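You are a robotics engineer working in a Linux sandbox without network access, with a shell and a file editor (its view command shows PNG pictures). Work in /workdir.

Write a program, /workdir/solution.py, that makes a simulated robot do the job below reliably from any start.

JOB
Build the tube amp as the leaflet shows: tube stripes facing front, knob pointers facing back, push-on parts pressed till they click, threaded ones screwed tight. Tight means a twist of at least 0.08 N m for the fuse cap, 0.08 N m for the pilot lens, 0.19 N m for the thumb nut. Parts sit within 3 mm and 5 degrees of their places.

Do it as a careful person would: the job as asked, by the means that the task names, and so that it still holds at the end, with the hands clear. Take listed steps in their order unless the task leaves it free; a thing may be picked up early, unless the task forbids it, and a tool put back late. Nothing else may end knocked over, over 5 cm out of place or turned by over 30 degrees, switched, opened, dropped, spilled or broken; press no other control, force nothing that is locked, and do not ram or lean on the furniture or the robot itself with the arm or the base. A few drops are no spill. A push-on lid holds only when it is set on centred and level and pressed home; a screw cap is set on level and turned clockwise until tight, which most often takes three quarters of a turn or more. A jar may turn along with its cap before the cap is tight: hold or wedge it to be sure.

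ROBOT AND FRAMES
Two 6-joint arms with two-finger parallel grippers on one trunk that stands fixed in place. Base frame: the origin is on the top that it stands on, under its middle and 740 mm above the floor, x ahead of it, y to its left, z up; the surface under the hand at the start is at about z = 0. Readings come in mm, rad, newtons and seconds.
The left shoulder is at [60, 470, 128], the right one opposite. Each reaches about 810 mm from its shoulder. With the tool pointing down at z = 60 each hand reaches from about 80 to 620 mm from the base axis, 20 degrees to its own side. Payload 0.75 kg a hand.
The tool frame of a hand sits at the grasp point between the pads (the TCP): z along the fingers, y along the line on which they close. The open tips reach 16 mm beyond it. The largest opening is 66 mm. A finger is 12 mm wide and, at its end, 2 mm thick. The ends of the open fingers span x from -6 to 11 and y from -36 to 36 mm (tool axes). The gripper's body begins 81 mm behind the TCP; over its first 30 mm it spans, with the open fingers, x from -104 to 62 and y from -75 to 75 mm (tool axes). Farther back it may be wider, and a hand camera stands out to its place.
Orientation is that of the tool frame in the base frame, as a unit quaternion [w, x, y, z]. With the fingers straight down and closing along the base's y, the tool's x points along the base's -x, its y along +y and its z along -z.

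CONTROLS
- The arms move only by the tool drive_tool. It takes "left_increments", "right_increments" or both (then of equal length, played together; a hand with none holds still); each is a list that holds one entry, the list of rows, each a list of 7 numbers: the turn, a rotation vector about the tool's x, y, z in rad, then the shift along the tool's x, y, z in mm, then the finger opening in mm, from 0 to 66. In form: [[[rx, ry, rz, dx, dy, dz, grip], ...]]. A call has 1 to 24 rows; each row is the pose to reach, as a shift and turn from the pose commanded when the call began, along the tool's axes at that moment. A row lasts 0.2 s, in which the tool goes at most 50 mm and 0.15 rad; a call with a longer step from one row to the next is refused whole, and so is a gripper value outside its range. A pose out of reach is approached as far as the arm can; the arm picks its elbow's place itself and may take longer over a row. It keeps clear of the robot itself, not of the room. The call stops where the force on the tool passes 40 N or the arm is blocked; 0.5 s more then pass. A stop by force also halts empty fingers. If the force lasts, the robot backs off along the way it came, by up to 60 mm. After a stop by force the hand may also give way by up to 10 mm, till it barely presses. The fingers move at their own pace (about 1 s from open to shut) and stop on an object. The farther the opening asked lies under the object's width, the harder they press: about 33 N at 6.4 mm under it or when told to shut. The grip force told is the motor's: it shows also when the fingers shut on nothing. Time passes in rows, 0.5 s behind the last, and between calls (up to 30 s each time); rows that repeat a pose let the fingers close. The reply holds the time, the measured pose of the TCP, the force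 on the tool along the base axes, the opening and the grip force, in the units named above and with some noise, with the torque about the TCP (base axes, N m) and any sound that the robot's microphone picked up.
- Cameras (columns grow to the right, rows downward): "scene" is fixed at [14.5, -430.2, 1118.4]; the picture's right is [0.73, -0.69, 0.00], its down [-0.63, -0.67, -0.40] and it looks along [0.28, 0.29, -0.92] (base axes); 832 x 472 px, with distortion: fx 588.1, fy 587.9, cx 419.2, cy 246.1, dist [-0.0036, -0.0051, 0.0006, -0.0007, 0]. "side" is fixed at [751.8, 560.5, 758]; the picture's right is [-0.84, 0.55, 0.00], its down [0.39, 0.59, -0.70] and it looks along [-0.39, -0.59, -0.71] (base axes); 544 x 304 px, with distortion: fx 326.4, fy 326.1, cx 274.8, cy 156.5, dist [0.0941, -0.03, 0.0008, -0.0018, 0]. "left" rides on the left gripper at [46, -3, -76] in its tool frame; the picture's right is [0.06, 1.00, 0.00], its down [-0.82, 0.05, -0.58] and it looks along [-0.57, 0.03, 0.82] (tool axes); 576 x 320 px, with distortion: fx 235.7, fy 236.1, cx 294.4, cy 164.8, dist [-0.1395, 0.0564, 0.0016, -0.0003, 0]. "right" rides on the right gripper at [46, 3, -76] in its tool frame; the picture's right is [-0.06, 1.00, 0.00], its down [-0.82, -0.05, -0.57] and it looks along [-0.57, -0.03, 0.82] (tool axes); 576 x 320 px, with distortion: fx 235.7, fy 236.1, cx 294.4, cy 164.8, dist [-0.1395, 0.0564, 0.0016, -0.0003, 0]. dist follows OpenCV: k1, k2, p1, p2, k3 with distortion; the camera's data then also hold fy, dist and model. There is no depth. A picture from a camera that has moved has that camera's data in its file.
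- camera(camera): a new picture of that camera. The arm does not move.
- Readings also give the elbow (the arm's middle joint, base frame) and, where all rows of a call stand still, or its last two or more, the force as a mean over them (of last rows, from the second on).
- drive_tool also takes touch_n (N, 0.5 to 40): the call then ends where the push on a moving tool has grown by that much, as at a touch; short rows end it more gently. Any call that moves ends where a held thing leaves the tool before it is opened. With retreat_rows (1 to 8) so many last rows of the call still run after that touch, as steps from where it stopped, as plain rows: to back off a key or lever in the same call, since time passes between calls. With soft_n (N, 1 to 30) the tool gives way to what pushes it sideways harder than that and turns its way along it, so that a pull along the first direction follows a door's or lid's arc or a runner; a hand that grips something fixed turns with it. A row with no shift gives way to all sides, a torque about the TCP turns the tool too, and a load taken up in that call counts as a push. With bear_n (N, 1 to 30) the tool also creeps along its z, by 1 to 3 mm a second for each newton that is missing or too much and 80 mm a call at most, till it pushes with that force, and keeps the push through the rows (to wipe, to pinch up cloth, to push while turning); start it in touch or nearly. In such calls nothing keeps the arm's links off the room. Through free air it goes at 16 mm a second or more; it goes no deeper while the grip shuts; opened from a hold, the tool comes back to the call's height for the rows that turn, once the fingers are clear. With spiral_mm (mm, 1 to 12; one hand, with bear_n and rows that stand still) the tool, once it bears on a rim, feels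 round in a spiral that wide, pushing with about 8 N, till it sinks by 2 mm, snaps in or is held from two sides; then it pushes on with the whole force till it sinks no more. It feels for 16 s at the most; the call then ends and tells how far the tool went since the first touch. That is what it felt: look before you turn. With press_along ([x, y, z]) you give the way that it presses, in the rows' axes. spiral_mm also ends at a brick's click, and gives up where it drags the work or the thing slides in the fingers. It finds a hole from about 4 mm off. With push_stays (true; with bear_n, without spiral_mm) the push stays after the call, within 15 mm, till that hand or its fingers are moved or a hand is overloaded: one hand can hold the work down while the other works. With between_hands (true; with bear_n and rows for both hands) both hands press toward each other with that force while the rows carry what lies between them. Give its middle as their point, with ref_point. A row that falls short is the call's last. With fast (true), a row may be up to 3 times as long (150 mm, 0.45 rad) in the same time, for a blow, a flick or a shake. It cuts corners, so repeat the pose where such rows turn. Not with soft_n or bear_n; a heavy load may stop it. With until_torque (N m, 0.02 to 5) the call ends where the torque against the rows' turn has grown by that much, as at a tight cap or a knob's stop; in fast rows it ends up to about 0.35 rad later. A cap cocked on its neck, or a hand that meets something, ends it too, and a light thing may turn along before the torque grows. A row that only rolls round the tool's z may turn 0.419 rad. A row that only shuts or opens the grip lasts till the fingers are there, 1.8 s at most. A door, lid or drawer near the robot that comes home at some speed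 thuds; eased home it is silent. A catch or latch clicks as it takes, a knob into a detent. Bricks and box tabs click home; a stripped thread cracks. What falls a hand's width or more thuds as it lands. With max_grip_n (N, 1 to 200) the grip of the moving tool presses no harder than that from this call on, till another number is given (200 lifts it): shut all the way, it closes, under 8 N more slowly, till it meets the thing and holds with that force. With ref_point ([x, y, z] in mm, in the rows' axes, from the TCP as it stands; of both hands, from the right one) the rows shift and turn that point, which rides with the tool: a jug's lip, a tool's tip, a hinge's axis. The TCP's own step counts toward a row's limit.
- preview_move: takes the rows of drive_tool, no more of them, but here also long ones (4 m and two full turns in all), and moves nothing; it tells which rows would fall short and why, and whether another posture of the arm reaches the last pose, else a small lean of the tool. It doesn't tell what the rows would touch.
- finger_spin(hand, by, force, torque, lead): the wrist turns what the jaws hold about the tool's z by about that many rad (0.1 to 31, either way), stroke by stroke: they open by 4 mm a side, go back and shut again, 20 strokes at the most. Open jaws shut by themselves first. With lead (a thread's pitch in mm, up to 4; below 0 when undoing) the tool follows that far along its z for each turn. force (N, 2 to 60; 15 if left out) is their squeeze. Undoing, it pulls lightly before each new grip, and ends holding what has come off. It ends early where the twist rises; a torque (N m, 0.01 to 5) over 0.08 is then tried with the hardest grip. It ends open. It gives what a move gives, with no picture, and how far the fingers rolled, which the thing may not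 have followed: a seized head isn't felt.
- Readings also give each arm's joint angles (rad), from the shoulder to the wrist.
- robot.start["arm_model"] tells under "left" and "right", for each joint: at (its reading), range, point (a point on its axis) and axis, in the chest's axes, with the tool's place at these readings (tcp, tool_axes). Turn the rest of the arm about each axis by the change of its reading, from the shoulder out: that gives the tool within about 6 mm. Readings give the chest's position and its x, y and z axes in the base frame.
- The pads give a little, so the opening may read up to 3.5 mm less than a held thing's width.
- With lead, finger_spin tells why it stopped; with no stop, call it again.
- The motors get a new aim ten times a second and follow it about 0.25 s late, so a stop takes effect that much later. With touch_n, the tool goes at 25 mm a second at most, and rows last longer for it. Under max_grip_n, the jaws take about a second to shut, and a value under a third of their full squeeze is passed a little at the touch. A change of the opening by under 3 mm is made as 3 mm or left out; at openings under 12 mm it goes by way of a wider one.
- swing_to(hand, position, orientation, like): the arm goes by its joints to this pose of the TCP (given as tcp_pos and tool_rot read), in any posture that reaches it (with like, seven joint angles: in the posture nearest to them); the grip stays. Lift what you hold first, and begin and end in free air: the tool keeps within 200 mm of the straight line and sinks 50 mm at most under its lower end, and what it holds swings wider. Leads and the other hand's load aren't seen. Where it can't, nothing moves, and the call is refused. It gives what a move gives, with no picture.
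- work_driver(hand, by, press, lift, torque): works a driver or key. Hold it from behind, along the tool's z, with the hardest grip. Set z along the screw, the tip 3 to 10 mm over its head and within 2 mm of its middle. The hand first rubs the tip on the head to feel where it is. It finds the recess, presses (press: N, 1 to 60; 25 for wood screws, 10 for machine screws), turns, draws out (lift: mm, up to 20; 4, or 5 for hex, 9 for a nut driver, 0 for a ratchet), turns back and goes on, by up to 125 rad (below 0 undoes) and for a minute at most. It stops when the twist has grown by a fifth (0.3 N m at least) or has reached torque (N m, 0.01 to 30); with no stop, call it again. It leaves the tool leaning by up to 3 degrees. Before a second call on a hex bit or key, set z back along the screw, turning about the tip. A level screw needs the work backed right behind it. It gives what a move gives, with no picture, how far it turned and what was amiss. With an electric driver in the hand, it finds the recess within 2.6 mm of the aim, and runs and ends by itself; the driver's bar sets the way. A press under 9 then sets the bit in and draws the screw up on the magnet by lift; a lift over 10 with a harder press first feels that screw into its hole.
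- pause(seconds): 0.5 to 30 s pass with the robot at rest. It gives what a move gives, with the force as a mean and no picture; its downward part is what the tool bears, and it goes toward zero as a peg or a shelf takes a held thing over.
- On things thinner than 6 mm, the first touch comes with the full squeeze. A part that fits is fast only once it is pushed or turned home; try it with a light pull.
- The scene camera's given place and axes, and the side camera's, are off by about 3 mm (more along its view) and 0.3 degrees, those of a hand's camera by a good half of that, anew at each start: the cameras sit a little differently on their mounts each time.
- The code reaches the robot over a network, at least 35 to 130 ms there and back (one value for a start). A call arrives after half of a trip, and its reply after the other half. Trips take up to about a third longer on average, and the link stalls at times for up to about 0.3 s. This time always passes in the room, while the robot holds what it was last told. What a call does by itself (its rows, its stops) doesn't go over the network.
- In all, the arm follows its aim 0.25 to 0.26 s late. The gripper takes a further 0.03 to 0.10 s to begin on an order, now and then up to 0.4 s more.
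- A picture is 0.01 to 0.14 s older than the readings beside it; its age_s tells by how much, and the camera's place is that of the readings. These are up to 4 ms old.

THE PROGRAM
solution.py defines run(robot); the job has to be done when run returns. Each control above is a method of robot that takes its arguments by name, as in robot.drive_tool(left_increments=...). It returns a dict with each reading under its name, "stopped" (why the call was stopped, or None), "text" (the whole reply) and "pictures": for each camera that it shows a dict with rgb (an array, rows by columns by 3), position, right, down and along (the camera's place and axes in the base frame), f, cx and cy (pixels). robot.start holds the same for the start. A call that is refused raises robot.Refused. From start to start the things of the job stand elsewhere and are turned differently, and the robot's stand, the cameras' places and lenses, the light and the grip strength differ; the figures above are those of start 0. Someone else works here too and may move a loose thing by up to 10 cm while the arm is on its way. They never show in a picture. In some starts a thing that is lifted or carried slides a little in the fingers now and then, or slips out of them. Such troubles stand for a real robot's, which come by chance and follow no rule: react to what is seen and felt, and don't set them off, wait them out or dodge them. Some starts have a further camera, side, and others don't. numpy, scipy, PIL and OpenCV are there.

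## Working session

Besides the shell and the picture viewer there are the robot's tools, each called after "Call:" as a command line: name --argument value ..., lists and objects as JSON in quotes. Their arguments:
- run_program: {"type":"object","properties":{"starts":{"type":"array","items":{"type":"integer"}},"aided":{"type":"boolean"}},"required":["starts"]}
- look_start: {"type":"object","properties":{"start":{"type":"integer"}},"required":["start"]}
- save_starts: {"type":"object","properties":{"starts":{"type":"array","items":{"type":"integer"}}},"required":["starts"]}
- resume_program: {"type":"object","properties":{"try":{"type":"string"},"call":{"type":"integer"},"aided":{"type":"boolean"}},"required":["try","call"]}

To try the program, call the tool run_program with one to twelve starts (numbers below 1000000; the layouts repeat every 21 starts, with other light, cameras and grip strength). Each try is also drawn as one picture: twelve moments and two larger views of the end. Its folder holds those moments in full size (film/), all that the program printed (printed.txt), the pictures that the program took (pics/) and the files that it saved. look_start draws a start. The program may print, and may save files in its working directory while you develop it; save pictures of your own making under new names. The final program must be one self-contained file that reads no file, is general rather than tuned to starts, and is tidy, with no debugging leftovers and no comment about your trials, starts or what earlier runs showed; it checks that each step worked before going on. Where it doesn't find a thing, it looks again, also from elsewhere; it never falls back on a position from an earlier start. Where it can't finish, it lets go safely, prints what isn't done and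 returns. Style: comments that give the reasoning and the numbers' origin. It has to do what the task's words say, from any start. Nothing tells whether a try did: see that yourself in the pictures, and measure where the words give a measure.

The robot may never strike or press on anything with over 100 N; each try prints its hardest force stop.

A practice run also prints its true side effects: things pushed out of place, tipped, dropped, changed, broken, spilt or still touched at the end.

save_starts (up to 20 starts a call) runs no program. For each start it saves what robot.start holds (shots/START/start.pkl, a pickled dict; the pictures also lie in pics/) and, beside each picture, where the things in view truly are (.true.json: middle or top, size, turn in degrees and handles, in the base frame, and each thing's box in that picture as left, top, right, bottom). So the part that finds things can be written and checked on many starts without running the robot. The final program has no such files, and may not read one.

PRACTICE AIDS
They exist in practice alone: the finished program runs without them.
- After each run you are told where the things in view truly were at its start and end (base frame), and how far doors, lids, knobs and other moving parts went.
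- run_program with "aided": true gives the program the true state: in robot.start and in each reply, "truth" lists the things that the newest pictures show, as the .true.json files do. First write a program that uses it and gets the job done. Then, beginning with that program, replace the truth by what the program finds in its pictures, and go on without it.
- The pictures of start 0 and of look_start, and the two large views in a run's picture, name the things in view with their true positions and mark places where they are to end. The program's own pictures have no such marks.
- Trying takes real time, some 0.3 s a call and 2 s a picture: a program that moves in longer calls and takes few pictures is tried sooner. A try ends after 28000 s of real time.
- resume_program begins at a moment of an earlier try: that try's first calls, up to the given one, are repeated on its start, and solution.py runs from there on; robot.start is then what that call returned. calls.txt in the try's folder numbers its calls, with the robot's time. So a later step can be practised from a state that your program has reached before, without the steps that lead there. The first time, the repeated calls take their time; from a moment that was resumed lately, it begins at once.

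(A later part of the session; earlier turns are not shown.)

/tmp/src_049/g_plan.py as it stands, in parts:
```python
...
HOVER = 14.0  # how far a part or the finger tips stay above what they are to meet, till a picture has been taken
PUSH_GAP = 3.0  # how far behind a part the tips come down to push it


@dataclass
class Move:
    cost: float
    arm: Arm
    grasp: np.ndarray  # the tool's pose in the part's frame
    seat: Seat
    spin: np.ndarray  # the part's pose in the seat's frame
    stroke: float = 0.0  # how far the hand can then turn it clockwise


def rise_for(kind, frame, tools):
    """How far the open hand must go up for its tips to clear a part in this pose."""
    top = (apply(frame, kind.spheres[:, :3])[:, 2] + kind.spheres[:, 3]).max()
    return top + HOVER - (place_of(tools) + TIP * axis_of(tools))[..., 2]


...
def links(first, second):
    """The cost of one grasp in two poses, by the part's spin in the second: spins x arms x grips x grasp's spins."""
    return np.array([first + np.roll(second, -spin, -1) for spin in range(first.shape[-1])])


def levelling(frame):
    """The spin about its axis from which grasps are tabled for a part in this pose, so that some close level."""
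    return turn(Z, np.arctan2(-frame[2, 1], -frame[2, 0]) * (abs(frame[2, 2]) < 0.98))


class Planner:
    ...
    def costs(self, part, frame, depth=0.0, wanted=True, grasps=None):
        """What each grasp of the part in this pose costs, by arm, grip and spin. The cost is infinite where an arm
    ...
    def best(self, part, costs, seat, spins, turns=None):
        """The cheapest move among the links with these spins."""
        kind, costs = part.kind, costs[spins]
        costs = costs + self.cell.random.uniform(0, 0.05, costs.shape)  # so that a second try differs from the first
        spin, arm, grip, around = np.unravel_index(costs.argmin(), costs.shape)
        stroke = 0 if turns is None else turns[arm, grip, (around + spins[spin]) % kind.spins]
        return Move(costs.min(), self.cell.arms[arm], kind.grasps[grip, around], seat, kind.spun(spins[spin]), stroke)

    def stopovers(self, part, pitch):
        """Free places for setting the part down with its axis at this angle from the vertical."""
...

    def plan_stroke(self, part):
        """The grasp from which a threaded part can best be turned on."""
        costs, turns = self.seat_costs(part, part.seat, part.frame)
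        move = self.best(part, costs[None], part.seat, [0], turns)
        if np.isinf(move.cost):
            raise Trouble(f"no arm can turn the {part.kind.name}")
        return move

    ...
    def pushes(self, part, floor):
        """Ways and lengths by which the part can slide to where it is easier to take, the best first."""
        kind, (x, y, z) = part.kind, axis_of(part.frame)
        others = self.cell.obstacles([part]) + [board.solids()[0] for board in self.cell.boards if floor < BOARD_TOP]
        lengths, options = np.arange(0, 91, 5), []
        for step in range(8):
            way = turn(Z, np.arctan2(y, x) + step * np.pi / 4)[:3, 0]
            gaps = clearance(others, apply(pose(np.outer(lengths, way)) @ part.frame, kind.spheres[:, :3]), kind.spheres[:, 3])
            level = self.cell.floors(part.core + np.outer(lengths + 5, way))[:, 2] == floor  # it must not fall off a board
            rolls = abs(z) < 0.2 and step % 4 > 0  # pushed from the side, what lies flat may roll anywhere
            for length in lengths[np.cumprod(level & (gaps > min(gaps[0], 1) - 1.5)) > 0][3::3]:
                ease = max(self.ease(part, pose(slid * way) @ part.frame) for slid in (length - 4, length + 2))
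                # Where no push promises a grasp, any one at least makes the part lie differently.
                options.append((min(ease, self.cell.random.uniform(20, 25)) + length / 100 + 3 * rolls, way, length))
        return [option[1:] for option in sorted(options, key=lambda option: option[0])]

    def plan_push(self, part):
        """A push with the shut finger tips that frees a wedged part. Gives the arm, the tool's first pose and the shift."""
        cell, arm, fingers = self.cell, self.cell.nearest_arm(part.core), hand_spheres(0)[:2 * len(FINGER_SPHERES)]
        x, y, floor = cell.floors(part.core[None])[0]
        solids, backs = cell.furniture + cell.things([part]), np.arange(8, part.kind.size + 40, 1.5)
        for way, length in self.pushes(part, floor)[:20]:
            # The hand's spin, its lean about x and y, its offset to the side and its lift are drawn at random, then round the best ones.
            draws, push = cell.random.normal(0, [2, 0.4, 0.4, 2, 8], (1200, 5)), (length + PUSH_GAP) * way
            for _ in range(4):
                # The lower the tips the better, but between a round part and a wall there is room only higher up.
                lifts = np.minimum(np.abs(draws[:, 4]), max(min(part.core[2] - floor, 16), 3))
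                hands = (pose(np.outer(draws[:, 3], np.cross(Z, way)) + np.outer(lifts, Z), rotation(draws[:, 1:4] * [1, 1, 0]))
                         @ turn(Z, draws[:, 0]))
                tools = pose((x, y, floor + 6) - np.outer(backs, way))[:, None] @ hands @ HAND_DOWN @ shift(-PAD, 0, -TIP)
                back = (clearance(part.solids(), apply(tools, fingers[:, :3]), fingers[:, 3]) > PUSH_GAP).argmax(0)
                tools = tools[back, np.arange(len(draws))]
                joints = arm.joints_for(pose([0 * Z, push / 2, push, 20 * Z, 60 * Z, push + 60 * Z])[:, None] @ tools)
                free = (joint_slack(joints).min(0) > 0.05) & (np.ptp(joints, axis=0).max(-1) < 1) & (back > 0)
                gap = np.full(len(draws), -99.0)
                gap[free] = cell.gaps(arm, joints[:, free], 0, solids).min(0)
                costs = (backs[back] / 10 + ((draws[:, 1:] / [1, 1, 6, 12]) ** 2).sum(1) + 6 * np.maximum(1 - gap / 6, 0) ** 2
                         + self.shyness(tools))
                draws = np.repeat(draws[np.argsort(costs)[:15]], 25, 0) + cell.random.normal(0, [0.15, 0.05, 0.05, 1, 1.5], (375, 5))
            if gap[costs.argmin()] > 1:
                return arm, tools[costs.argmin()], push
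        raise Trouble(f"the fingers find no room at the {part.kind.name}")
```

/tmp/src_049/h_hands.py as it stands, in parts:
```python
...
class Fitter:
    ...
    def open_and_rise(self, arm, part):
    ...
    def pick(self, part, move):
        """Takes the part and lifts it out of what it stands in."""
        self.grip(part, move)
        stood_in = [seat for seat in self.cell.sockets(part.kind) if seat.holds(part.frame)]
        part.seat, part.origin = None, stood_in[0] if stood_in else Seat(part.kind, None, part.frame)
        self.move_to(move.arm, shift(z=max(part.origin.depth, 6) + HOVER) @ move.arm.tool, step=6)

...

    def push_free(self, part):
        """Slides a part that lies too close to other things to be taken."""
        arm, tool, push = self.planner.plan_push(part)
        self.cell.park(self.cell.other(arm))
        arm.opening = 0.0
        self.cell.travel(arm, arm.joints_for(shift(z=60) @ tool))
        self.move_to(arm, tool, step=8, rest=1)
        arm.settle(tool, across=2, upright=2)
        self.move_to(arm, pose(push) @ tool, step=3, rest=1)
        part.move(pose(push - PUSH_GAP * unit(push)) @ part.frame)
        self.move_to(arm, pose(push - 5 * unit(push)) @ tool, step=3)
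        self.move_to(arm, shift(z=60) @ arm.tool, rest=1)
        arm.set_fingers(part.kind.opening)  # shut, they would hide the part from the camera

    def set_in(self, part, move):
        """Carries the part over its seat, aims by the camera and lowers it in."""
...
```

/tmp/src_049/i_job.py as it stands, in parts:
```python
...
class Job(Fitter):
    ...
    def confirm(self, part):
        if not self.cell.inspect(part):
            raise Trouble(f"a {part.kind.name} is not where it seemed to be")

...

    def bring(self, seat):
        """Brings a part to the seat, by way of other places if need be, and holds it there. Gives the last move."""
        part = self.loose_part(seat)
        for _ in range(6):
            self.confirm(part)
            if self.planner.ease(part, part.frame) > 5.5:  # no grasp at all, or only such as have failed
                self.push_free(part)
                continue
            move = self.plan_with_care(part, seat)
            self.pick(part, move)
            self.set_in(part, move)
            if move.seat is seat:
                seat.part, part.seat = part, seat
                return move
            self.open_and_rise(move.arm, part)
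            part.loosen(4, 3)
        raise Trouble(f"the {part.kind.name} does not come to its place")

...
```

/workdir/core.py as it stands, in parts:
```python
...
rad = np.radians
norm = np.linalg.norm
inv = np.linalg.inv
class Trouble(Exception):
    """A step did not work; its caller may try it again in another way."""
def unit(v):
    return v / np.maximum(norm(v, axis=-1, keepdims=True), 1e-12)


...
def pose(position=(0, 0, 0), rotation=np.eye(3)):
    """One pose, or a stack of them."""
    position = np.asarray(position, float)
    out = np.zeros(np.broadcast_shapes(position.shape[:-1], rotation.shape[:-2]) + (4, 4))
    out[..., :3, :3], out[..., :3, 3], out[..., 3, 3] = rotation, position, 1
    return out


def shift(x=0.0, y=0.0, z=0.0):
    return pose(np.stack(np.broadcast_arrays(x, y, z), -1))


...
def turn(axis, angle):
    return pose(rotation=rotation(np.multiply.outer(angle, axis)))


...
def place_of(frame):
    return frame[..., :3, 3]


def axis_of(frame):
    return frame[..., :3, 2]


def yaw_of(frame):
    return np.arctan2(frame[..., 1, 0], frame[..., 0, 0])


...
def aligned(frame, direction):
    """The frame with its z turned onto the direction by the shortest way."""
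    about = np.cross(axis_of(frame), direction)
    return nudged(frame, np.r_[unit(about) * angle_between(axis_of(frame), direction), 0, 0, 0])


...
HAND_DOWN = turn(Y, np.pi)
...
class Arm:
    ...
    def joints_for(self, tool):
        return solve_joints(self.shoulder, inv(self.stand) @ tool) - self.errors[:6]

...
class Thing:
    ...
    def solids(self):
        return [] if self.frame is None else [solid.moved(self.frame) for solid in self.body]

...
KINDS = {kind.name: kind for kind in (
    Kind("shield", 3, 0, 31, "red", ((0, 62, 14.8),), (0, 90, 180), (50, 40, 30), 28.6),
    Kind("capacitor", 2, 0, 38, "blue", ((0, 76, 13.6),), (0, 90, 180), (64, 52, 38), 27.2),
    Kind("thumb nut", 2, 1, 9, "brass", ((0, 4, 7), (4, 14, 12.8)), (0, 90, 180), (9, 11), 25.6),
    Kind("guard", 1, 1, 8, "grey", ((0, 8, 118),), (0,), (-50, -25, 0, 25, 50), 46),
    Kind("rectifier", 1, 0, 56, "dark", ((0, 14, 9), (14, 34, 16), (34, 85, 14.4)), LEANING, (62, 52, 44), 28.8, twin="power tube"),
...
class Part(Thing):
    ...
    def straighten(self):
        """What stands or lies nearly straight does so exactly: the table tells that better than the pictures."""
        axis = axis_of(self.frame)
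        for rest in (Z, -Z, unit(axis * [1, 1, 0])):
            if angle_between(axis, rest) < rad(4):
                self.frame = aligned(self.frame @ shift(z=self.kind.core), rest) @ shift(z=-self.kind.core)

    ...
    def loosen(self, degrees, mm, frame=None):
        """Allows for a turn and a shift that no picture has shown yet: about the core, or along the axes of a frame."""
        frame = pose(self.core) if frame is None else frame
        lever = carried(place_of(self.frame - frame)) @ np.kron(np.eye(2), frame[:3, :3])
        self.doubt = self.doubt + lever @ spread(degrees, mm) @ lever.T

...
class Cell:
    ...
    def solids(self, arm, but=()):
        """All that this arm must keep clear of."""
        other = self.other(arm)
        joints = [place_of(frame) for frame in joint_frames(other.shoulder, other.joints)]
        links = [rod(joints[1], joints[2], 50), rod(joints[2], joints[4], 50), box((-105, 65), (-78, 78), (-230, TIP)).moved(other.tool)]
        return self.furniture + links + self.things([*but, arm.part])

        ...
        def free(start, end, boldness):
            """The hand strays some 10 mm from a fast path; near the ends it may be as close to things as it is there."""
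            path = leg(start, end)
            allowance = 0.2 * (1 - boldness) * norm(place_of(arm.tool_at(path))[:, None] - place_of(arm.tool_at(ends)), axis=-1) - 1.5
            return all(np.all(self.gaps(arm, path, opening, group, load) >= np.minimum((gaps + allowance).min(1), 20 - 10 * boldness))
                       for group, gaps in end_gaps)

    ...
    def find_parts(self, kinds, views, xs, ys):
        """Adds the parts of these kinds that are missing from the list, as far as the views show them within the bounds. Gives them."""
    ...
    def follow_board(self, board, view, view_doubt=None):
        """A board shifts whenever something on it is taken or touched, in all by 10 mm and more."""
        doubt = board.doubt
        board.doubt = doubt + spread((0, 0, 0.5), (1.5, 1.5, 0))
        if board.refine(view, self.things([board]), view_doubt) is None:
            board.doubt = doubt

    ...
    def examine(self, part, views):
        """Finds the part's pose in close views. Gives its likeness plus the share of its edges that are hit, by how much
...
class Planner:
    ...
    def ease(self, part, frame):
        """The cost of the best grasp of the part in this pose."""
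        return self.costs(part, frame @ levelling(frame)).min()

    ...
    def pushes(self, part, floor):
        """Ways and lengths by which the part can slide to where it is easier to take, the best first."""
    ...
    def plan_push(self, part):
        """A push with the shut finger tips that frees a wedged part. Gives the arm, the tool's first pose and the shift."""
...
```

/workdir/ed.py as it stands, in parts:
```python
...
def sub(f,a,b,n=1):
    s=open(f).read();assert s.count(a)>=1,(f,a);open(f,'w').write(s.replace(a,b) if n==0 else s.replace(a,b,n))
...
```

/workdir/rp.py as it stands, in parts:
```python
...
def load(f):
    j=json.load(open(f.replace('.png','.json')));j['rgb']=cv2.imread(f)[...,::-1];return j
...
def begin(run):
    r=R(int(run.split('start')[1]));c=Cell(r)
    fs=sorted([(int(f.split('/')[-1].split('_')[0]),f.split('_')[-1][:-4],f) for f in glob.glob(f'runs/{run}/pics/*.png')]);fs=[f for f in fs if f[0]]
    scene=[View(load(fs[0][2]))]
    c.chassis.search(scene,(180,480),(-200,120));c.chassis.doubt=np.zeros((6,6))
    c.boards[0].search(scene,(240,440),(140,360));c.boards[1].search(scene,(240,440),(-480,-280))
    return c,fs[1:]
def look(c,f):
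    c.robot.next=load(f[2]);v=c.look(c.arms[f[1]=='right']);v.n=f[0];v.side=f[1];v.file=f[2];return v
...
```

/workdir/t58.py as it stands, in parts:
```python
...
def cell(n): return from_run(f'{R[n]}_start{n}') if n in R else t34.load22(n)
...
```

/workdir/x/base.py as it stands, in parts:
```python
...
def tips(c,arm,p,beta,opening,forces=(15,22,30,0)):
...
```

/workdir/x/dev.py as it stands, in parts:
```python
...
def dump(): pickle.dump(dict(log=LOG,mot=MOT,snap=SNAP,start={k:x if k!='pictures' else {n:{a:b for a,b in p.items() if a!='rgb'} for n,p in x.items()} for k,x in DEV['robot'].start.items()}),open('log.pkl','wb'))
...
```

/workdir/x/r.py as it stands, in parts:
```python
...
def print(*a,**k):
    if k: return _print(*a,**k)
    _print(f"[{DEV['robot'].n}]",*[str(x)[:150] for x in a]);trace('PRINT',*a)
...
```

```bash
cd /workdir && cat t134.py; python3 t134.py 2>&1 | tail -30; cat rp.py; ls shots | head -50
```

```text
from rp import *
import core,time,itertools
c,V=pickle.load(open('/tmp/c239b.pkl','rb'));kind=KINDS['pilot lens']
for v in V.values():
    v.paints=paint_maps(np.asarray(load(v.file)['rgb'],np.float32))
for ns in ([307,310],[307,310,312],[325,327],[325,327,329],[310,312,329],[307,310,312,325],[307,312,325,327,329]):
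  s=''
  for rep in range(4):
    p=Part(kind,pose([497,-316,12])@turn(Y,np.pi)@shift(z=-15));c.parts.append(p);vs=[V[n] for n in ns];t=time.time()
    r=c.examine(p,vs);s+=f" {r[0]:.2f}/{r[1]:.2f}{'' if axis_of(p.frame)@[.99,.16,0]>.9 else '!'}";c.parts.remove(p)
  print(ns,s)
[307, 310]  0.79/0.01 0.78/0.01! 0.84/0.03! 0.83/0.04!
[307, 310, 312]  0.70/0.03! 0.75/0.02! 0.78/0.10! 0.80/0.09!
[325, 327]  1.04/0.13 1.07/0.10 1.10/0.15 1.13/0.13
[325, 327, 329]  0.94/0.09 0.99/0.09 1.02/0.08 0.96/0.09
[310, 312, 329]  0.90/0.15! 0.96/0.15! 0.89/0.14! 0.82/0.13
[307, 310, 312, 325]  0.92/0.01 0.74/0.09! 0.79/0.07! 0.75/0.05!
[307, 312, 325, 327, 329]  0.96/0.06 0.96/0.04 0.93/0.07 0.98/0.10
"""replay of a clean run's pictures: cell with calibrated arms, views by call"""
import cv2,json,glob,pickle,sys,numpy as np
from core import *
np.set_printoptions(precision=2,suppress=True,linewidth=200)
def load(f):
    j=json.load(open(f.replace('.png','.json')));j['rgb']=cv2.imread(f)[...,::-1];return j
class R:
    Refused=KeyError
    def __init__(s,n): s.start=pickle.load(open(f'shots/{n}/start.pkl','rb'))
    def camera(s,camera): return dict(text='',pictures={camera:s.next})
def begin(run):
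    r=R(int(run.split('start')[1]));c=Cell(r)
    fs=sorted([(int(f.split('/')[-1].split('_')[0]),f.split('_')[-1][:-4],f) for f in glob.glob(f'runs/{run}/pics/*.png')]);fs=[f for f in fs if f[0]]
    scene=[View(load(fs[0][2]))]
    c.chassis.search(scene,(180,480),(-200,120));c.chassis.doubt=np.zeros((6,6))
    c.boards[0].search(scene,(240,440),(140,360));c.boards[1].search(scene,(240,440),(-480,-280))
    return c,fs[1:]
def look(c,f):
    c.robot.next=load(f[2]);v=c.look(c.arms[f[1]=='right']);v.n=f[0];v.side=f[1];v.file=f[2];return v
def times(run): return {int(l.split()[0]):float(l.split()[1]) for l in open(f'runs/{run}/calls.txt')}
0
1
10
11
12
13
14
15
16
17
18
19
2
20
21
22
23
238
239
242
243
244
25
3
4
42
44
46
5
6
7
8
9
```

```bash
cd /workdir && ls runs/049_start244 runs/049_start244/film | head -40; cat runs/049_start244/printed.txt; tail -30 runs/049_start244/calls.txt; ls runs/049_start244/pics | tail -60 | tr '\n' ' '
```

```text
runs/049_start244:
calls.txt
film
film.png
pics
printed.txt
solution.py

runs/049_start244/film:
00_0s.png
01_82s.png
02_146s.png
03_294s.png
04_635s.png
05_947s.png
06_1171s.png
07_1554s.png
08_2010s.png
09_2249s.png
10_2351s.png
11_2526s.png
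Trouble: the knob faces the wrong way.
Trouble: the shield has levered another part out.
Trouble: the shield does not come to its place.
Trouble: the fingers find no room at the shield.
Trouble: the fingers find no room at the shield.
Trouble: the fingers find no room at the shield.
Trouble: the fingers find no room at the shield.
Trouble: the fingers find no room at the shield.
Trouble: the fingers find no room at the shield.
Trouble: the fingers find no room at the shield.
Trouble: the fingers find no room at the shield.
Trouble: the fingers find no room at the shield.
Trouble: the fingers find no room at the shield.
Trouble: the fingers find no room at the shield.
Stopped: the shield can't be fitted.
Not done: shield, capacitor, capacitor, power tube, power tube, rectifier, guard, thumb nut, thumb nut
962 2406.6 s camera
963 2413.0 s drive_tool
964 2414.9 s drive_tool
965 2415.0 s camera
966 2419.5 s drive_tool
967 2419.5 s camera
968 2424.1 s drive_tool
969 2424.2 s camera
970 2429.7 s drive_tool
971 2429.8 s camera
972 2454.5 s drive_tool
973 2455.2 s drive_tool
974 2455.3 s camera
975 2461.7 s drive_tool
976 2463.3 s drive_tool
977 2463.4 s camera
978 2468.4 s drive_tool
979 2469.4 s drive_tool
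980 2469.4 s camera
981 2474.9 s drive_tool
982 2476.1 s drive_tool
983 2476.1 s camera
984 2481.9 s drive_tool
985 2486.5 s drive_tool
986 2491.2 s drive_tool
987 2493.2 s drive_tool
988 2493.3 s camera
989 2518.6 s drive_tool
990 2523.1 s drive_tool
991 2525.9 s drive_tool
925_left.json 925_left.png 928_scene.json 928_scene.png 931_left.json 931_left.png 934_left.json 934_left.png 936_left.json 936_left.png 939_left.json 939_left.png 941_scene.json 941_scene.png 944_left.json 944_left.png 946_left.json 946_left.png 948_left.json 948_left.png 950_left.json 950_left.png 953_scene.json 953_scene.png 956_left.json 956_left.png 959_left.json 959_left.png 961_left.json 961_left.png 963_left.json 963_left.png 966_scene.json 966_scene.png 968_left.json 968_left.png 970_left.json 970_left.png 973_left.json 973_left.png 976_left.json 976_left.png 979_scene.json 979_scene.png 982_left.json 982_left.png 984_left.json 984_left.png 986_left.json 986_left.png 988_scene.json 988_scene.png 991_left.json 991_left.png 994_left.json 994_left.png 996_left.json 996_left.png 999_left.json 999_left.png 
```

```bash
cd /workdir && python3 -c "
import cv2,glob,numpy as np
fs=sorted(glob.glob('runs/049_start244/pics/*_left.png'),key=lambda f:int(f.split('/')[-1].split('_')[0]))
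fs=[f for f in fs if int(f.split('/')[-1].split('_')[0])>=984][:6]
print(fs)
im=[cv2.imread(f) for f in fs]
cv2.imwrite('/tmp/a.png',np.vstack([np.hstack(im[i:i+2]) for i in (0,2,4)]))
"; grep -n "def aligned" -A12 src/a_geometry.py; cat src/b_body.py
```

```text
['runs/049_start244/pics/984_left.png', 'runs/049_start244/pics/986_left.png', 'runs/049_start244/pics/991_left.png', 'runs/049_start244/pics/994_left.png', 'runs/049_start244/pics/996_left.png', 'runs/049_start244/pics/999_left.png']
94:def aligned(frame, direction):
95-    """The frame with its z turned onto the direction by the shortest way."""
96-    about = np.cross(axis_of(frame), direction)
97-    return nudged(frame, np.r_[unit(about) * angle_between(axis_of(frame), direction), 0, 0, 0])
98-
99-
100-def skew(v):
101-    return np.array([[0, -v[2], v[1]], [v[2], 0, -v[0]], [-v[1], v[0], 0]])
102-
103-
104-def carried(offset):
105-    """Maps a twist at one point of a rigid body to the twist at a point that far from it."""
106-    out = np.eye(6)

# ------------------------------------------------------------------------------------------------
# The arms' and hands' shape
# ------------------------------------------------------------------------------------------------

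# Link lengths as in robot.start["arm_model"], taken at zero angles: the upper arm has a crank.
UPPER_ARM, CRANK, FOREARM, WRIST_TO_TCP = np.hypot(59.55, 300), np.arctan2(59.55, 300), 300.0, 199.8
JOINT_AXES = (Z, Y, Y, Z, Y, Z)
JOINT_LINKS = ((0, 0, 0), (0, 0, 0), (59.55, 0, 300), (0, 0, 200), (0, 0, 100), (0, 0, WRIST_TO_TCP))
# Inside the true ranges by about 0.12 rad, and away from the stretched elbow and the straight wrist.
JOINT_LOW = np.array([-2.0, -1.2, 0.45, -2.9, 0.22, -2.92])
JOINT_HIGH = np.array([2.0, 1.10, 2.9, 2.9, 2.08, 2.92])
HAND_DOWN = turn(Y, np.pi)
FULL_OPENING = 66.0
TIP, PAD = 16.0, 2.5  # the finger tips reach this far beyond the TCP, and their middle lies at this x

# A finger's sections from tip to root, measured in pictures of one hand taken by the other:
# z, x from, x to, and the inner and outer face counted from the tip's inner face.
FINGER = np.array([[16, -4, 8, 0, 2], [0, -8, 13, 1, 8], [-14, -12, 17, 2.5, 14], [-34, -20, 22, 4, 22],
                   [-55, -29, 32, 6, 27], [-78, -24, 26, 6, 27]], float)


def joint_frames(shoulder, joints):
    """The frame after each joint; the last one is the tool's."""
    frames, frame = [], pose(shoulder)
    for i, (axis, link) in enumerate(zip(JOINT_AXES, JOINT_LINKS)):
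        frame = frame @ pose(link) @ turn(axis, joints[..., i])
        frames.append(frame)
    return frames


def jacobian(shoulder, joints):
    """The tool's twist for a small turn of each joint."""
    frames = joint_frames(shoulder, joints)
    axes = np.array([frame[:3, :3] @ axis for frame, axis in zip(frames, JOINT_AXES)])
    levers = place_of(frames[-1]) - np.array([place_of(frame) for frame in frames])
    return np.hstack([axes, np.cross(axes, levers)]).T


def solve_joints(shoulder, tool):
    """Joint angles for the tool's poses with the elbow up and the wrist bent down; nan where out of reach."""
    x, y, z = np.moveaxis(place_of(tool) - WRIST_TO_TCP * axis_of(tool) - shoulder, -1, 0)
    out, far = np.hypot(x, y), np.sqrt(x * x + y * y + z * z)
    with np.errstate(invalid="ignore"):
        lift = np.arctan2(out, z) - CRANK - np.arccos((UPPER_ARM ** 2 + far ** 2 - FOREARM ** 2) / (2 * UPPER_ARM * far))
        elbow = np.pi + CRANK - np.arccos((UPPER_ARM ** 2 + FOREARM ** 2 - far ** 2) / (2 * UPPER_ARM * FOREARM))
    waist = np.arctan2(y, x)
    m = turn(Y, -np.nan_to_num(lift + elbow)) @ turn(Z, -waist) @ tool
    return np.stack([waist, lift, elbow, np.arctan2(m[..., 1, 2], m[..., 0, 2]),
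                     np.arccos(np.clip(m[..., 2, 2], -1, 1)), np.arctan2(m[..., 2, 1], -m[..., 2, 0])], -1)


def joint_slack(joints):
    """How far the tightest joint is inside its working range; below zero if it is outside.
    The wrist also keeps 50 mm off the waist's axis, over which the arm would whirl round."""
    out = UPPER_ARM * np.sin(joints[..., 1] + CRANK) + FOREARM * np.sin(joints[..., 1] + joints[..., 2])
    return np.nan_to_num(np.minimum(np.minimum(joints - JOINT_LOW, JOINT_HIGH - joints).min(-1), (out - 50) / 200), nan=-1.0)


def finger_spheres():
    """One finger, filled with spheres: rows of x, y from the inner face, z and radius."""
    rows = []
    for z in (15, 12, 8, 3, -3, -11, -21, -33, -47, -64):
        x0, x1, inner, outer = (np.interp(z, FINGER[::-1, 0], FINGER[::-1, i]) for i in range(1, 5))
        radius = (outer - inner) / 2
        count = int(np.clip(np.ceil((x1 - x0) / (2 * radius)), 3, 4))
        rows += [(x, inner + radius, z, radius) for x in np.linspace(x0 + radius, x1 - radius, count)]
    return np.array(rows)


FINGER_SPHERES = finger_spheres()
# Rail, hand camera, camera bracket opposite it and wrist. For their first 30 mm the task gives the bounds.
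BODY_SPHERES = np.array([(x, y, -95, 19) for x in (-22, 11) for y in np.linspace(-60, 60, 7)]
                        + [(32, 0, -86, 12), (49, 0, -85, 15), (-50, 0, -116, 18), (-66, 0, -116, 20)]
                        + [(x, y, z, 17) for x, z in ((-88, -102), (-97, -114), (-80, -124)) for y in (-9, 9)]
                        + [(0, 0, z, 37) for z in (-125, -150, -175, -200)], float)


def hand_spheres(opening):
    """The hand as spheres in tool axes: rows of x, y, z and radius."""
    finger = FINGER_SPHERES + [0, opening / 2, 0, 0]
    return np.vstack([finger, finger * [1, -1, 1, 1], BODY_SPHERES])


def arm_spheres(shoulder, joints):
    """Centres and radii of spheres that cover the forearm and the upper arm."""
    frames = joint_frames(shoulder, joints)
    root, elbow, wrist = (place_of(frames[i])[..., None, :] for i in (1, 2, 4))
    along = np.linspace(0, 1, 8)[:, None]
    return np.concatenate([root + along * (elbow - root), elbow + along * (wrist - elbow)], -2), np.full(16, 42.0)
```

View /tmp/a.png

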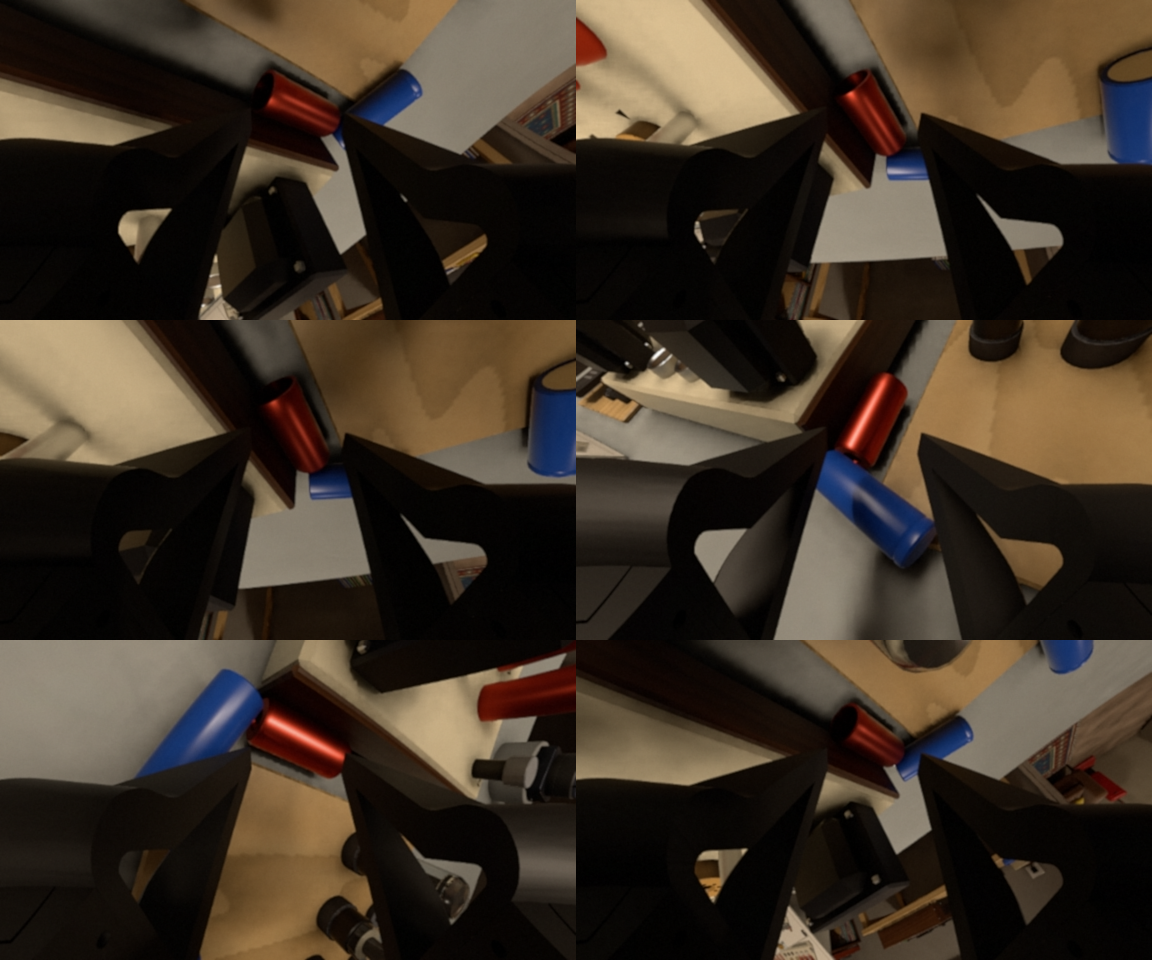

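```bash
cd /workdir && cat > t139.py <<'EOF'
from rp import *
import time
c,fs=begin('049_start244')
print(place_of(c.chassis.frame),np.degrees(yaw_of(c.chassis.frame)),place_of(c.boards[0].frame),np.degrees(yaw_of(c.boards[0].frame)))
n=0
for f in fs:
    if f[1]=='left' and (f[0]<60 or f[0]>=944): v=look(c,f); n+=1; last=v
c.unseen=[]
c.leaflet.frame=pose([520,-410,0])
V=[look(c,f) for f in fs if f[1]=='left' and f[0]>=968]
for v in V: c.follow_board(c.boards[0],v)
print(place_of(c.chassis.frame),np.degrees(yaw_of(c.chassis.frame)),place_of(c.boards[0].frame),np.degrees(yaw_of(c.boards[0].frame)))
for name,core,ax in (('shield',(400,124,15),(1,0,0)),('capacitor',(458,151,14),(0.4,1,0))):
    k=KINDS[name];p=Part(k,aligned(pose(core),unit(np.array(ax,float)))@shift(z=-k.core));c.parts.append(p)
    print(name,c.examine(p,V[-5:]),p.core,axis_of(p.frame));p.straighten()
for v in V: v.__dict__.pop('cache',None)
c.find_parts([KINDS[k] for k in('capacitor','rectifier','power tube')],V,(200,500),(130,380))
for p in c.parts: print(p.kind.name,p.core,axis_of(p.frame))
for s in c.seats[:10]:
    p=Part(s.kind,s.frame);p.seat=s;s.part=p;s.fast=True;c.parts.append(p)
pickle.dump(c,open('/tmp/c244.pkl','wb'))
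EOF
python3 t139.py; cat runs/049_start244/calls.txt | sed -n '700,860p' | awk '{printf "%s:%s:%s ", $1,$2,substr($4,1,1)}'
```

```text
[324. -70.   0.] -89.99999999999994 [336. 246.   0.] 0.0
[324. -70.   0.] -89.99999999999994 [336.35 248.36  -0.01] -0.36662072513904764
shield (np.float64(1.2316315925015937), np.float64(0.041079874030610974), 1) [398.43 127.89  14.29] [ 1.    0.   -0.01]
capacitor (np.float64(1.317140551580401), np.float64(0.07128719043194309), 1) [456.55 155.21  22.52] [-0.32 -0.95  0.01]
shield [398.43 127.89  14.29] [ 1.  0. -0.]
capacitor [456.55 155.21  22.52] [-0.32 -0.95  0.  ]
capacitor [475.01 295.68  19.01] [ 0.92  0.34 -0.19]
rectifier [305.54 189.63  66.19] [ 0.03 -0.02  1.  ]
power tube [305.32 252.02  69.76] [ 0.01 -0.03  1.  ]
power tube [250.23 293.05  34.14] [-0.83  0.42 -0.36]
700:1578.2:d 701:1578.3:c 702:1580.3:d 703:1581.5:d 704:1582.6:d 705:1583.8:d 706:1584.9:d 707:1586.6:d 708:1589.4:d 709:1591.4:d 710:1592.7:d 711:1594.1:d 712:1596.1:d 713:1596.2:c 714:1602.2:d 715:1603.9:d 716:1604.0:c 717:1609.1:d 718:1613.7:d 719:1616.4:d 720:1616.5:c 721:1622.8:d 722:1625.0:d 723:1626.0:d 724:1629.2:d 725:1630.4:d 726:1632.2:d 727:1633.4:d 728:1636.3:d 729:1636.4:c 730:1641.5:d 731:1643.4:d 732:1643.4:c 733:1649.1:d 734:1650.5:d 735:1650.5:c 736:1653.5:d 737:1653.6:c 738:1663.1:d 739:1665.5:d 740:1666.5:d 741:1668.5:d 742:1669.2:d 743:1671.0:d 744:1672.2:d 745:1674.7:d 746:1674.8:c 747:1679.9:d 748:1684.5:d 749:1686.7:d 750:1686.8:c 751:1697.8:d 752:1699.2:d 753:1701.5:d 754:1704.7:d 755:1705.5:d 756:1707.2:d 757:1708.6:d 758:1713.5:d 759:1716.9:d 760:1717.0:c 761:1722.0:d 762:1723.0:d 763:1723.0:c 764:1726.9:d 765:1726.9:c 766:1732.7:d 767:1734.9:d 768:1735.0:c 769:1743.6:d 770:1745.8:d 771:1746.7:d 772:1747.7:d 773:1748.7:d 774:1749.7:d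 775:1751.7:d 776:1752.6:d 777:1754.6:d 778:1755.8:d 779:1759.5:d 780:1759.6:c 781:1764.7:d 782:1769.1:d 783:1769.2:c 784:1774.9:d 785:1778.1:d 786:1778.1:c 787:1788.8:d 788:1792.4:d 789:1794.7:d 790:1796.7:d 791:1797.7:d 792:1799.5:d 793:1800.8:d 794:1805.7:d 795:1809.3:d 796:1809.3:c 797:1814.3:d 798:1817.1:d 799:1817.2:c 800:1826.6:d 801:1827.8:d 802:1830.2:d 803:1832.3:d 804:1833.3:d 805:1835.1:d 806:1836.5:d 807:1841.0:d 808:1841.8:d 809:1841.9:c 810:1848.3:d 811:1849.4:d 812:1849.5:c 813:1854.4:d 814:1857.6:d 815:1857.6:c 816:1866.6:d 817:1869.0:d 818:1873.2:d 819:1874.4:d 820:1876.1:d 821:1877.5:d 822:1882.3:d 823:1884.0:d 824:1884.1:c 825:1889.2:d 826:1892.3:d 827:1892.4:c 828:1903.0:d 829:1905.4:d 830:1908.4:d 831:1909.2:d 832:1910.9:d 833:1912.1:d 834:1916.3:d 835:1916.3:c 836:1918.2:d 837:1918.3:c 838:1921.5:d 839:1921.6:c 840:1924.4:d 841:1924.5:c 842:1935.9:d 843:1940.5:d 844:1942.4:d 845:1945.0:d 846:1946.0:d 847:1946.9:d 848:1950.9:d 849:1951.9:d 850:1953.7:d 851:1955.0:d 852:1957.7:d 853:1957.8:c 854:1962.8:d 855:1963.8:d 856:1963.8:c 857:1969.4:d 858:1974.0:d 859:1974.8:d 860:1974.8:c 
```

```bash
cd /workdir && cat > t140.py <<'EOF'
from rp import *
import time
c=pickle.load(open('/tmp/c244.pkl','rb'))
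c.chassis.frame=pose([325,-75,0])@turn(Z,rad(-90))
for p in c.parts:
    if p.seat: p.frame=p.seat.frame
sh,cap=c.parts[:2]
def put(p,core,ax): p.frame=aligned(pose(core),unit(np.array(ax,float)))@shift(z=-p.kind.core)
put(sh,(400,124,14.8),(1,0,0));put(cap,(458,151,13.6),(-.32,-.95,0))
c.parts=[p for p in c.parts if not(p.kind.name=='power tube' and p.core[2]<50) and not (p.kind.name=='capacitor' and p is not cap)]
c.boards[0].frame=pose([336,246,0])
for a in c.arms: a.joints=a.joints_for(shift(200, np.sign(a.shoulder[1]) * 560, 300) @ HAND_DOWN)
pickle.dump(c,open('/tmp/c244b.pkl','wb'))
P=Planner(c)
print('board',c.boards[0].solids()[0].half,'chassis',c.chassis.solids()[0].half)
for tag in ('with','without'):
    print(tag,'ease shield',P.ease(sh,sh.frame),'cap',P.ease(cap,cap.frame))
    t=time.time();o=P.pushes(sh,0);print([(w[:2].round(1),l) for w,l in o[:12]],round(time.time()-t,1))
    for w,l in o[:4]: print('   ease after',P.ease(sh,pose(l*w)@sh.frame))
    try: a,tool,push=P.plan_push(sh);print('push',push,place_of(tool),axis_of(tool))
    except Trouble as e: print(e)
    if cap in c.parts: c.parts.remove(cap)
EOF
python3 t140.py
```

```text
board [126.  99.   4.] chassis [184. 110.  28.]
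with ease shield inf cap 0.5278374607241577
[(array([-1.,  0.]), np.int64(30)), (array([-1.,  0.]), np.int64(75)), (array([-1.,  0.]), np.int64(15)), (array([-1.,  0.]), np.int64(90)), (array([-1.,  0.]), np.int64(45)), (array([-1.,  0.]), np.int64(60)), (array([-0.7,  0.7]), np.int64(15))] 1.6
   ease after inf
   ease after inf
   ease after inf
   ease after inf
the fingers find no room at the shield
without ease shield inf cap 0.5278374607241577
[(array([1., 0.]), np.int64(60)), (array([1., 0.]), np.int64(75)), (array([1., 0.]), np.int64(90)), (array([1., 0.]), np.int64(30)), (array([1., 0.]), np.int64(45)), (array([-1.,  0.]), np.int64(30)), (array([-1.,  0.]), np.int64(75)), (array([-1.,  0.]), np.int64(60)), (array([-1.,  0.]), np.int64(45)), (array([-1.,  0.]), np.int64(15)), (array([-1.,  0.]), np.int64(90)), (array([1., 0.]), np.int64(15))] 2.9
   ease after 0.004227629091823434
   ease after 1.8950496734709707e-05
   ease after 0.03769570257924924
   ease after 0.7270479186091896
push [63.  0.  0.] [357.1  127.14  26.82] [ 0.13 -0.22 -0.97]
```

```bash
cd /workdir && cat > /tmp/e.py <<'EOF'
import sys; sys.path.insert(0,'/workdir')
from ed import sub
g='src/g_plan.py'
sub(g,'''PUSH_GAP = 3.0  # how far behind a part the tips come down to push it
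''','''PUSH_GAP = 3.0  # how far behind a part the tips come down to push it
HOPELESS = 5.5  # a part costs more than this where there is no grasp at all, or only such as have failed
''')
sub(g,'''def rise_for(kind''','''@dataclass
class Push:
    cost: float  # of the grasp that it promises
    arm: Arm = None
    tool: np.ndarray = None  # the tool's first pose ...
    shift: np.ndarray = None  # ... and its way from there


def rise_for(kind''')
sub(g,'''    def plan_stroke(self, part):''','''    def plan_away(self, part, point):
        """The move that takes a part to a free place well away from this point."""
        spins, level = np.arange(part.kind.spins), levelling(part.frame)
        here = self.costs(part, part.frame @ level)
        moves = [self.best(part, links(here, self.costs(part, stop.frame, stop.depth)) + pitch, stop, spins)
                 for pitch in (0, np.pi / 2) for stop in self.stopovers(part, pitch) if norm(place_of(stop.frame) - point) > 150]
        move = min(moves, key=lambda move: move.cost, default=None)
        if not move or np.isinf(move.cost):
            raise Trouble(f"no free place is found for the {part.kind.name}")
        move.grasp, move.spin = level @ move.grasp, move.spin @ inv(level)
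        return move

    def plan_stroke(self, part):''')
sub(g,'''        """Ways and lengths by which the part can slide to where it is easier to take, the best first."""''',
'''        """Costs, ways and lengths of the slides that may make the part easier to take, the best first."""''')
sub(g,'''        return [option[1:] for option in sorted(options, key=lambda option: option[0])]''','''        return sorted(options, key=lambda option: option[0])''')
sub(g,'''        """A push with the shut finger tips that frees a wedged part. Gives the arm, the tool's first pose and the shift."""''',
'''        """The best push on a wedged part for which the shut finger tips find room."""''')
sub(g,'''        for way, length in self.pushes(part, floor)[:20]:''','''        for cost, way, length in self.pushes(part, floor)[:20]:''')
sub(g,'''                return arm, tools[costs.argmin()], push
        raise Trouble(f"the fingers find no room at the {part.kind.name}")''','''                return Push(cost, arm, tools[costs.argmin()], push)
        return Push(np.inf)

    def blocker(self, part):
        """The nearest loose part that can be taken away, and without which the wedged one can be taken or pushed free."""
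        listed = self.cell.parts
        for other in sorted(listed, key=lambda other: norm(other.core - part.core)):
            if other is not part and not other.seat and norm(other.core - part.core) < 150 and self.ease(other, other.frame) < HOPELESS:
                self.cell.parts = [one for one in listed if one is not other]
                helps = self.ease(part, part.frame) < HOPELESS or self.plan_push(part).cost < HOPELESS
                self.cell.parts = listed
                if helps:
                    return other
        return None''')
h='src/h_hands.py'
sub(h,'''    def push_free(self, part):
        """Slides a part that lies too close to other things to be taken."""
        arm, tool, push = self.planner.plan_push(part)
''','''    def push(self, part, arm, tool, push):
        """Slides a part with the shut finger tips."""
''')
i='src/i_job.py'
sub(i,'''    def bring(self, seat):''','''    def put_down(self, part, move):
        self.open_and_rise(move.arm, part)
        part.loosen(4, 3)

    def make_room(self, part):
        """Pushes a part that lies too close to other things to be taken, or first takes away what bars the way."""
        push = self.planner.plan_push(part)
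        other = push.cost > HOPELESS and self.planner.blocker(part)
        if other:
            self.confirm(other)
            move = self.planner.plan_away(other, part.core)
            self.pick(other, move)
            self.set_in(other, move)
            self.put_down(other, move)
        elif push.arm:
            self.push(part, push.arm, push.tool, push.shift)
        else:
            raise Trouble(f"the fingers find no room at the {part.kind.name}")

    def bring(self, seat):''')
sub(i,'''            if self.planner.ease(part, part.frame) > 5.5:  # no grasp at all, or only such as have failed
                self.push_free(part)
''','''            if self.planner.ease(part, part.frame) > HOPELESS:
                self.make_room(part)
''')
sub(i,'''            self.open_and_rise(move.arm, part)
            part.loosen(4, 3)
        raise''','''            self.put_down(part, move)
        raise''')
EOF
python3 /tmp/e.py && python3 build.py && cat go.sh && ls *.py | tr '\n' ' ' && cat dev.py 2>/dev/null | head -150
```

```text
2461 lines
#!/bin/bash
# go.sh "RESUME" "TODO" [extra]
printf "\nRESUME=$1\nTODO=$2\n" > x/cfg.py; python3 build.py x/dev.py x/cfg.py x/r.py $3
ba.py ba2.py body.py build.py cam0.py core.py cv.py dv.py ed.py em.py fake.py iv.py kin0.py lib0.py lv.py rp.py sheet.py show.py solution.py sv.py sv2.py sva.py t1.py t10.py t100.py t101.py t102.py t103.py t104.py t105.py t106.py t107.py t108.py t109.py t11.py t110.py t111.py t112.py t113.py t114.py t115.py t116.py t117.py t118.py t119.py t12.py t120.py t121.py t122.py t123.py t124.py t125.py t126.py t127.py t128.py t13.py t130.py t131.py t132.py t133.py t134.py t135.py t136.py t137.py t138.py t139.py t14.py t140.py t15.py t16.py t17.py t18.py t19.py t2.py t20.py t21.py t22.py t23.py t24.py t25.py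 t26.py t27.py t28.py t29.py t3.py t30.py t31.py t32.py t33.py t34.py t35.py t36.py t37.py t38.py t39.py t4.py t40.py t41.py t42.py t43.py t44.py t45.py t46.py t47.py t48.py t49.py t5.py t50.py t51.py t52.py t53.py t54.py t55.py t56.py t57.py t58.py t59.py t6.py t60.py t61.py t62.py t63.py t64.py t65.py t66.py t67.py t68.py t69.py t7.py t70.py t71.py t72.py t73.py t74.py t75.py t76.py t77.py t78.py t79.py t8.py t80.py t81.py t82.py t83.py t84.py t85.py t86.py t87.py t88.py t89.py t9.py t90.py t91.py t92.py t93.py t94.py t95.py t96.py t97.py t98.py t99.py tb.py tt.py 
```

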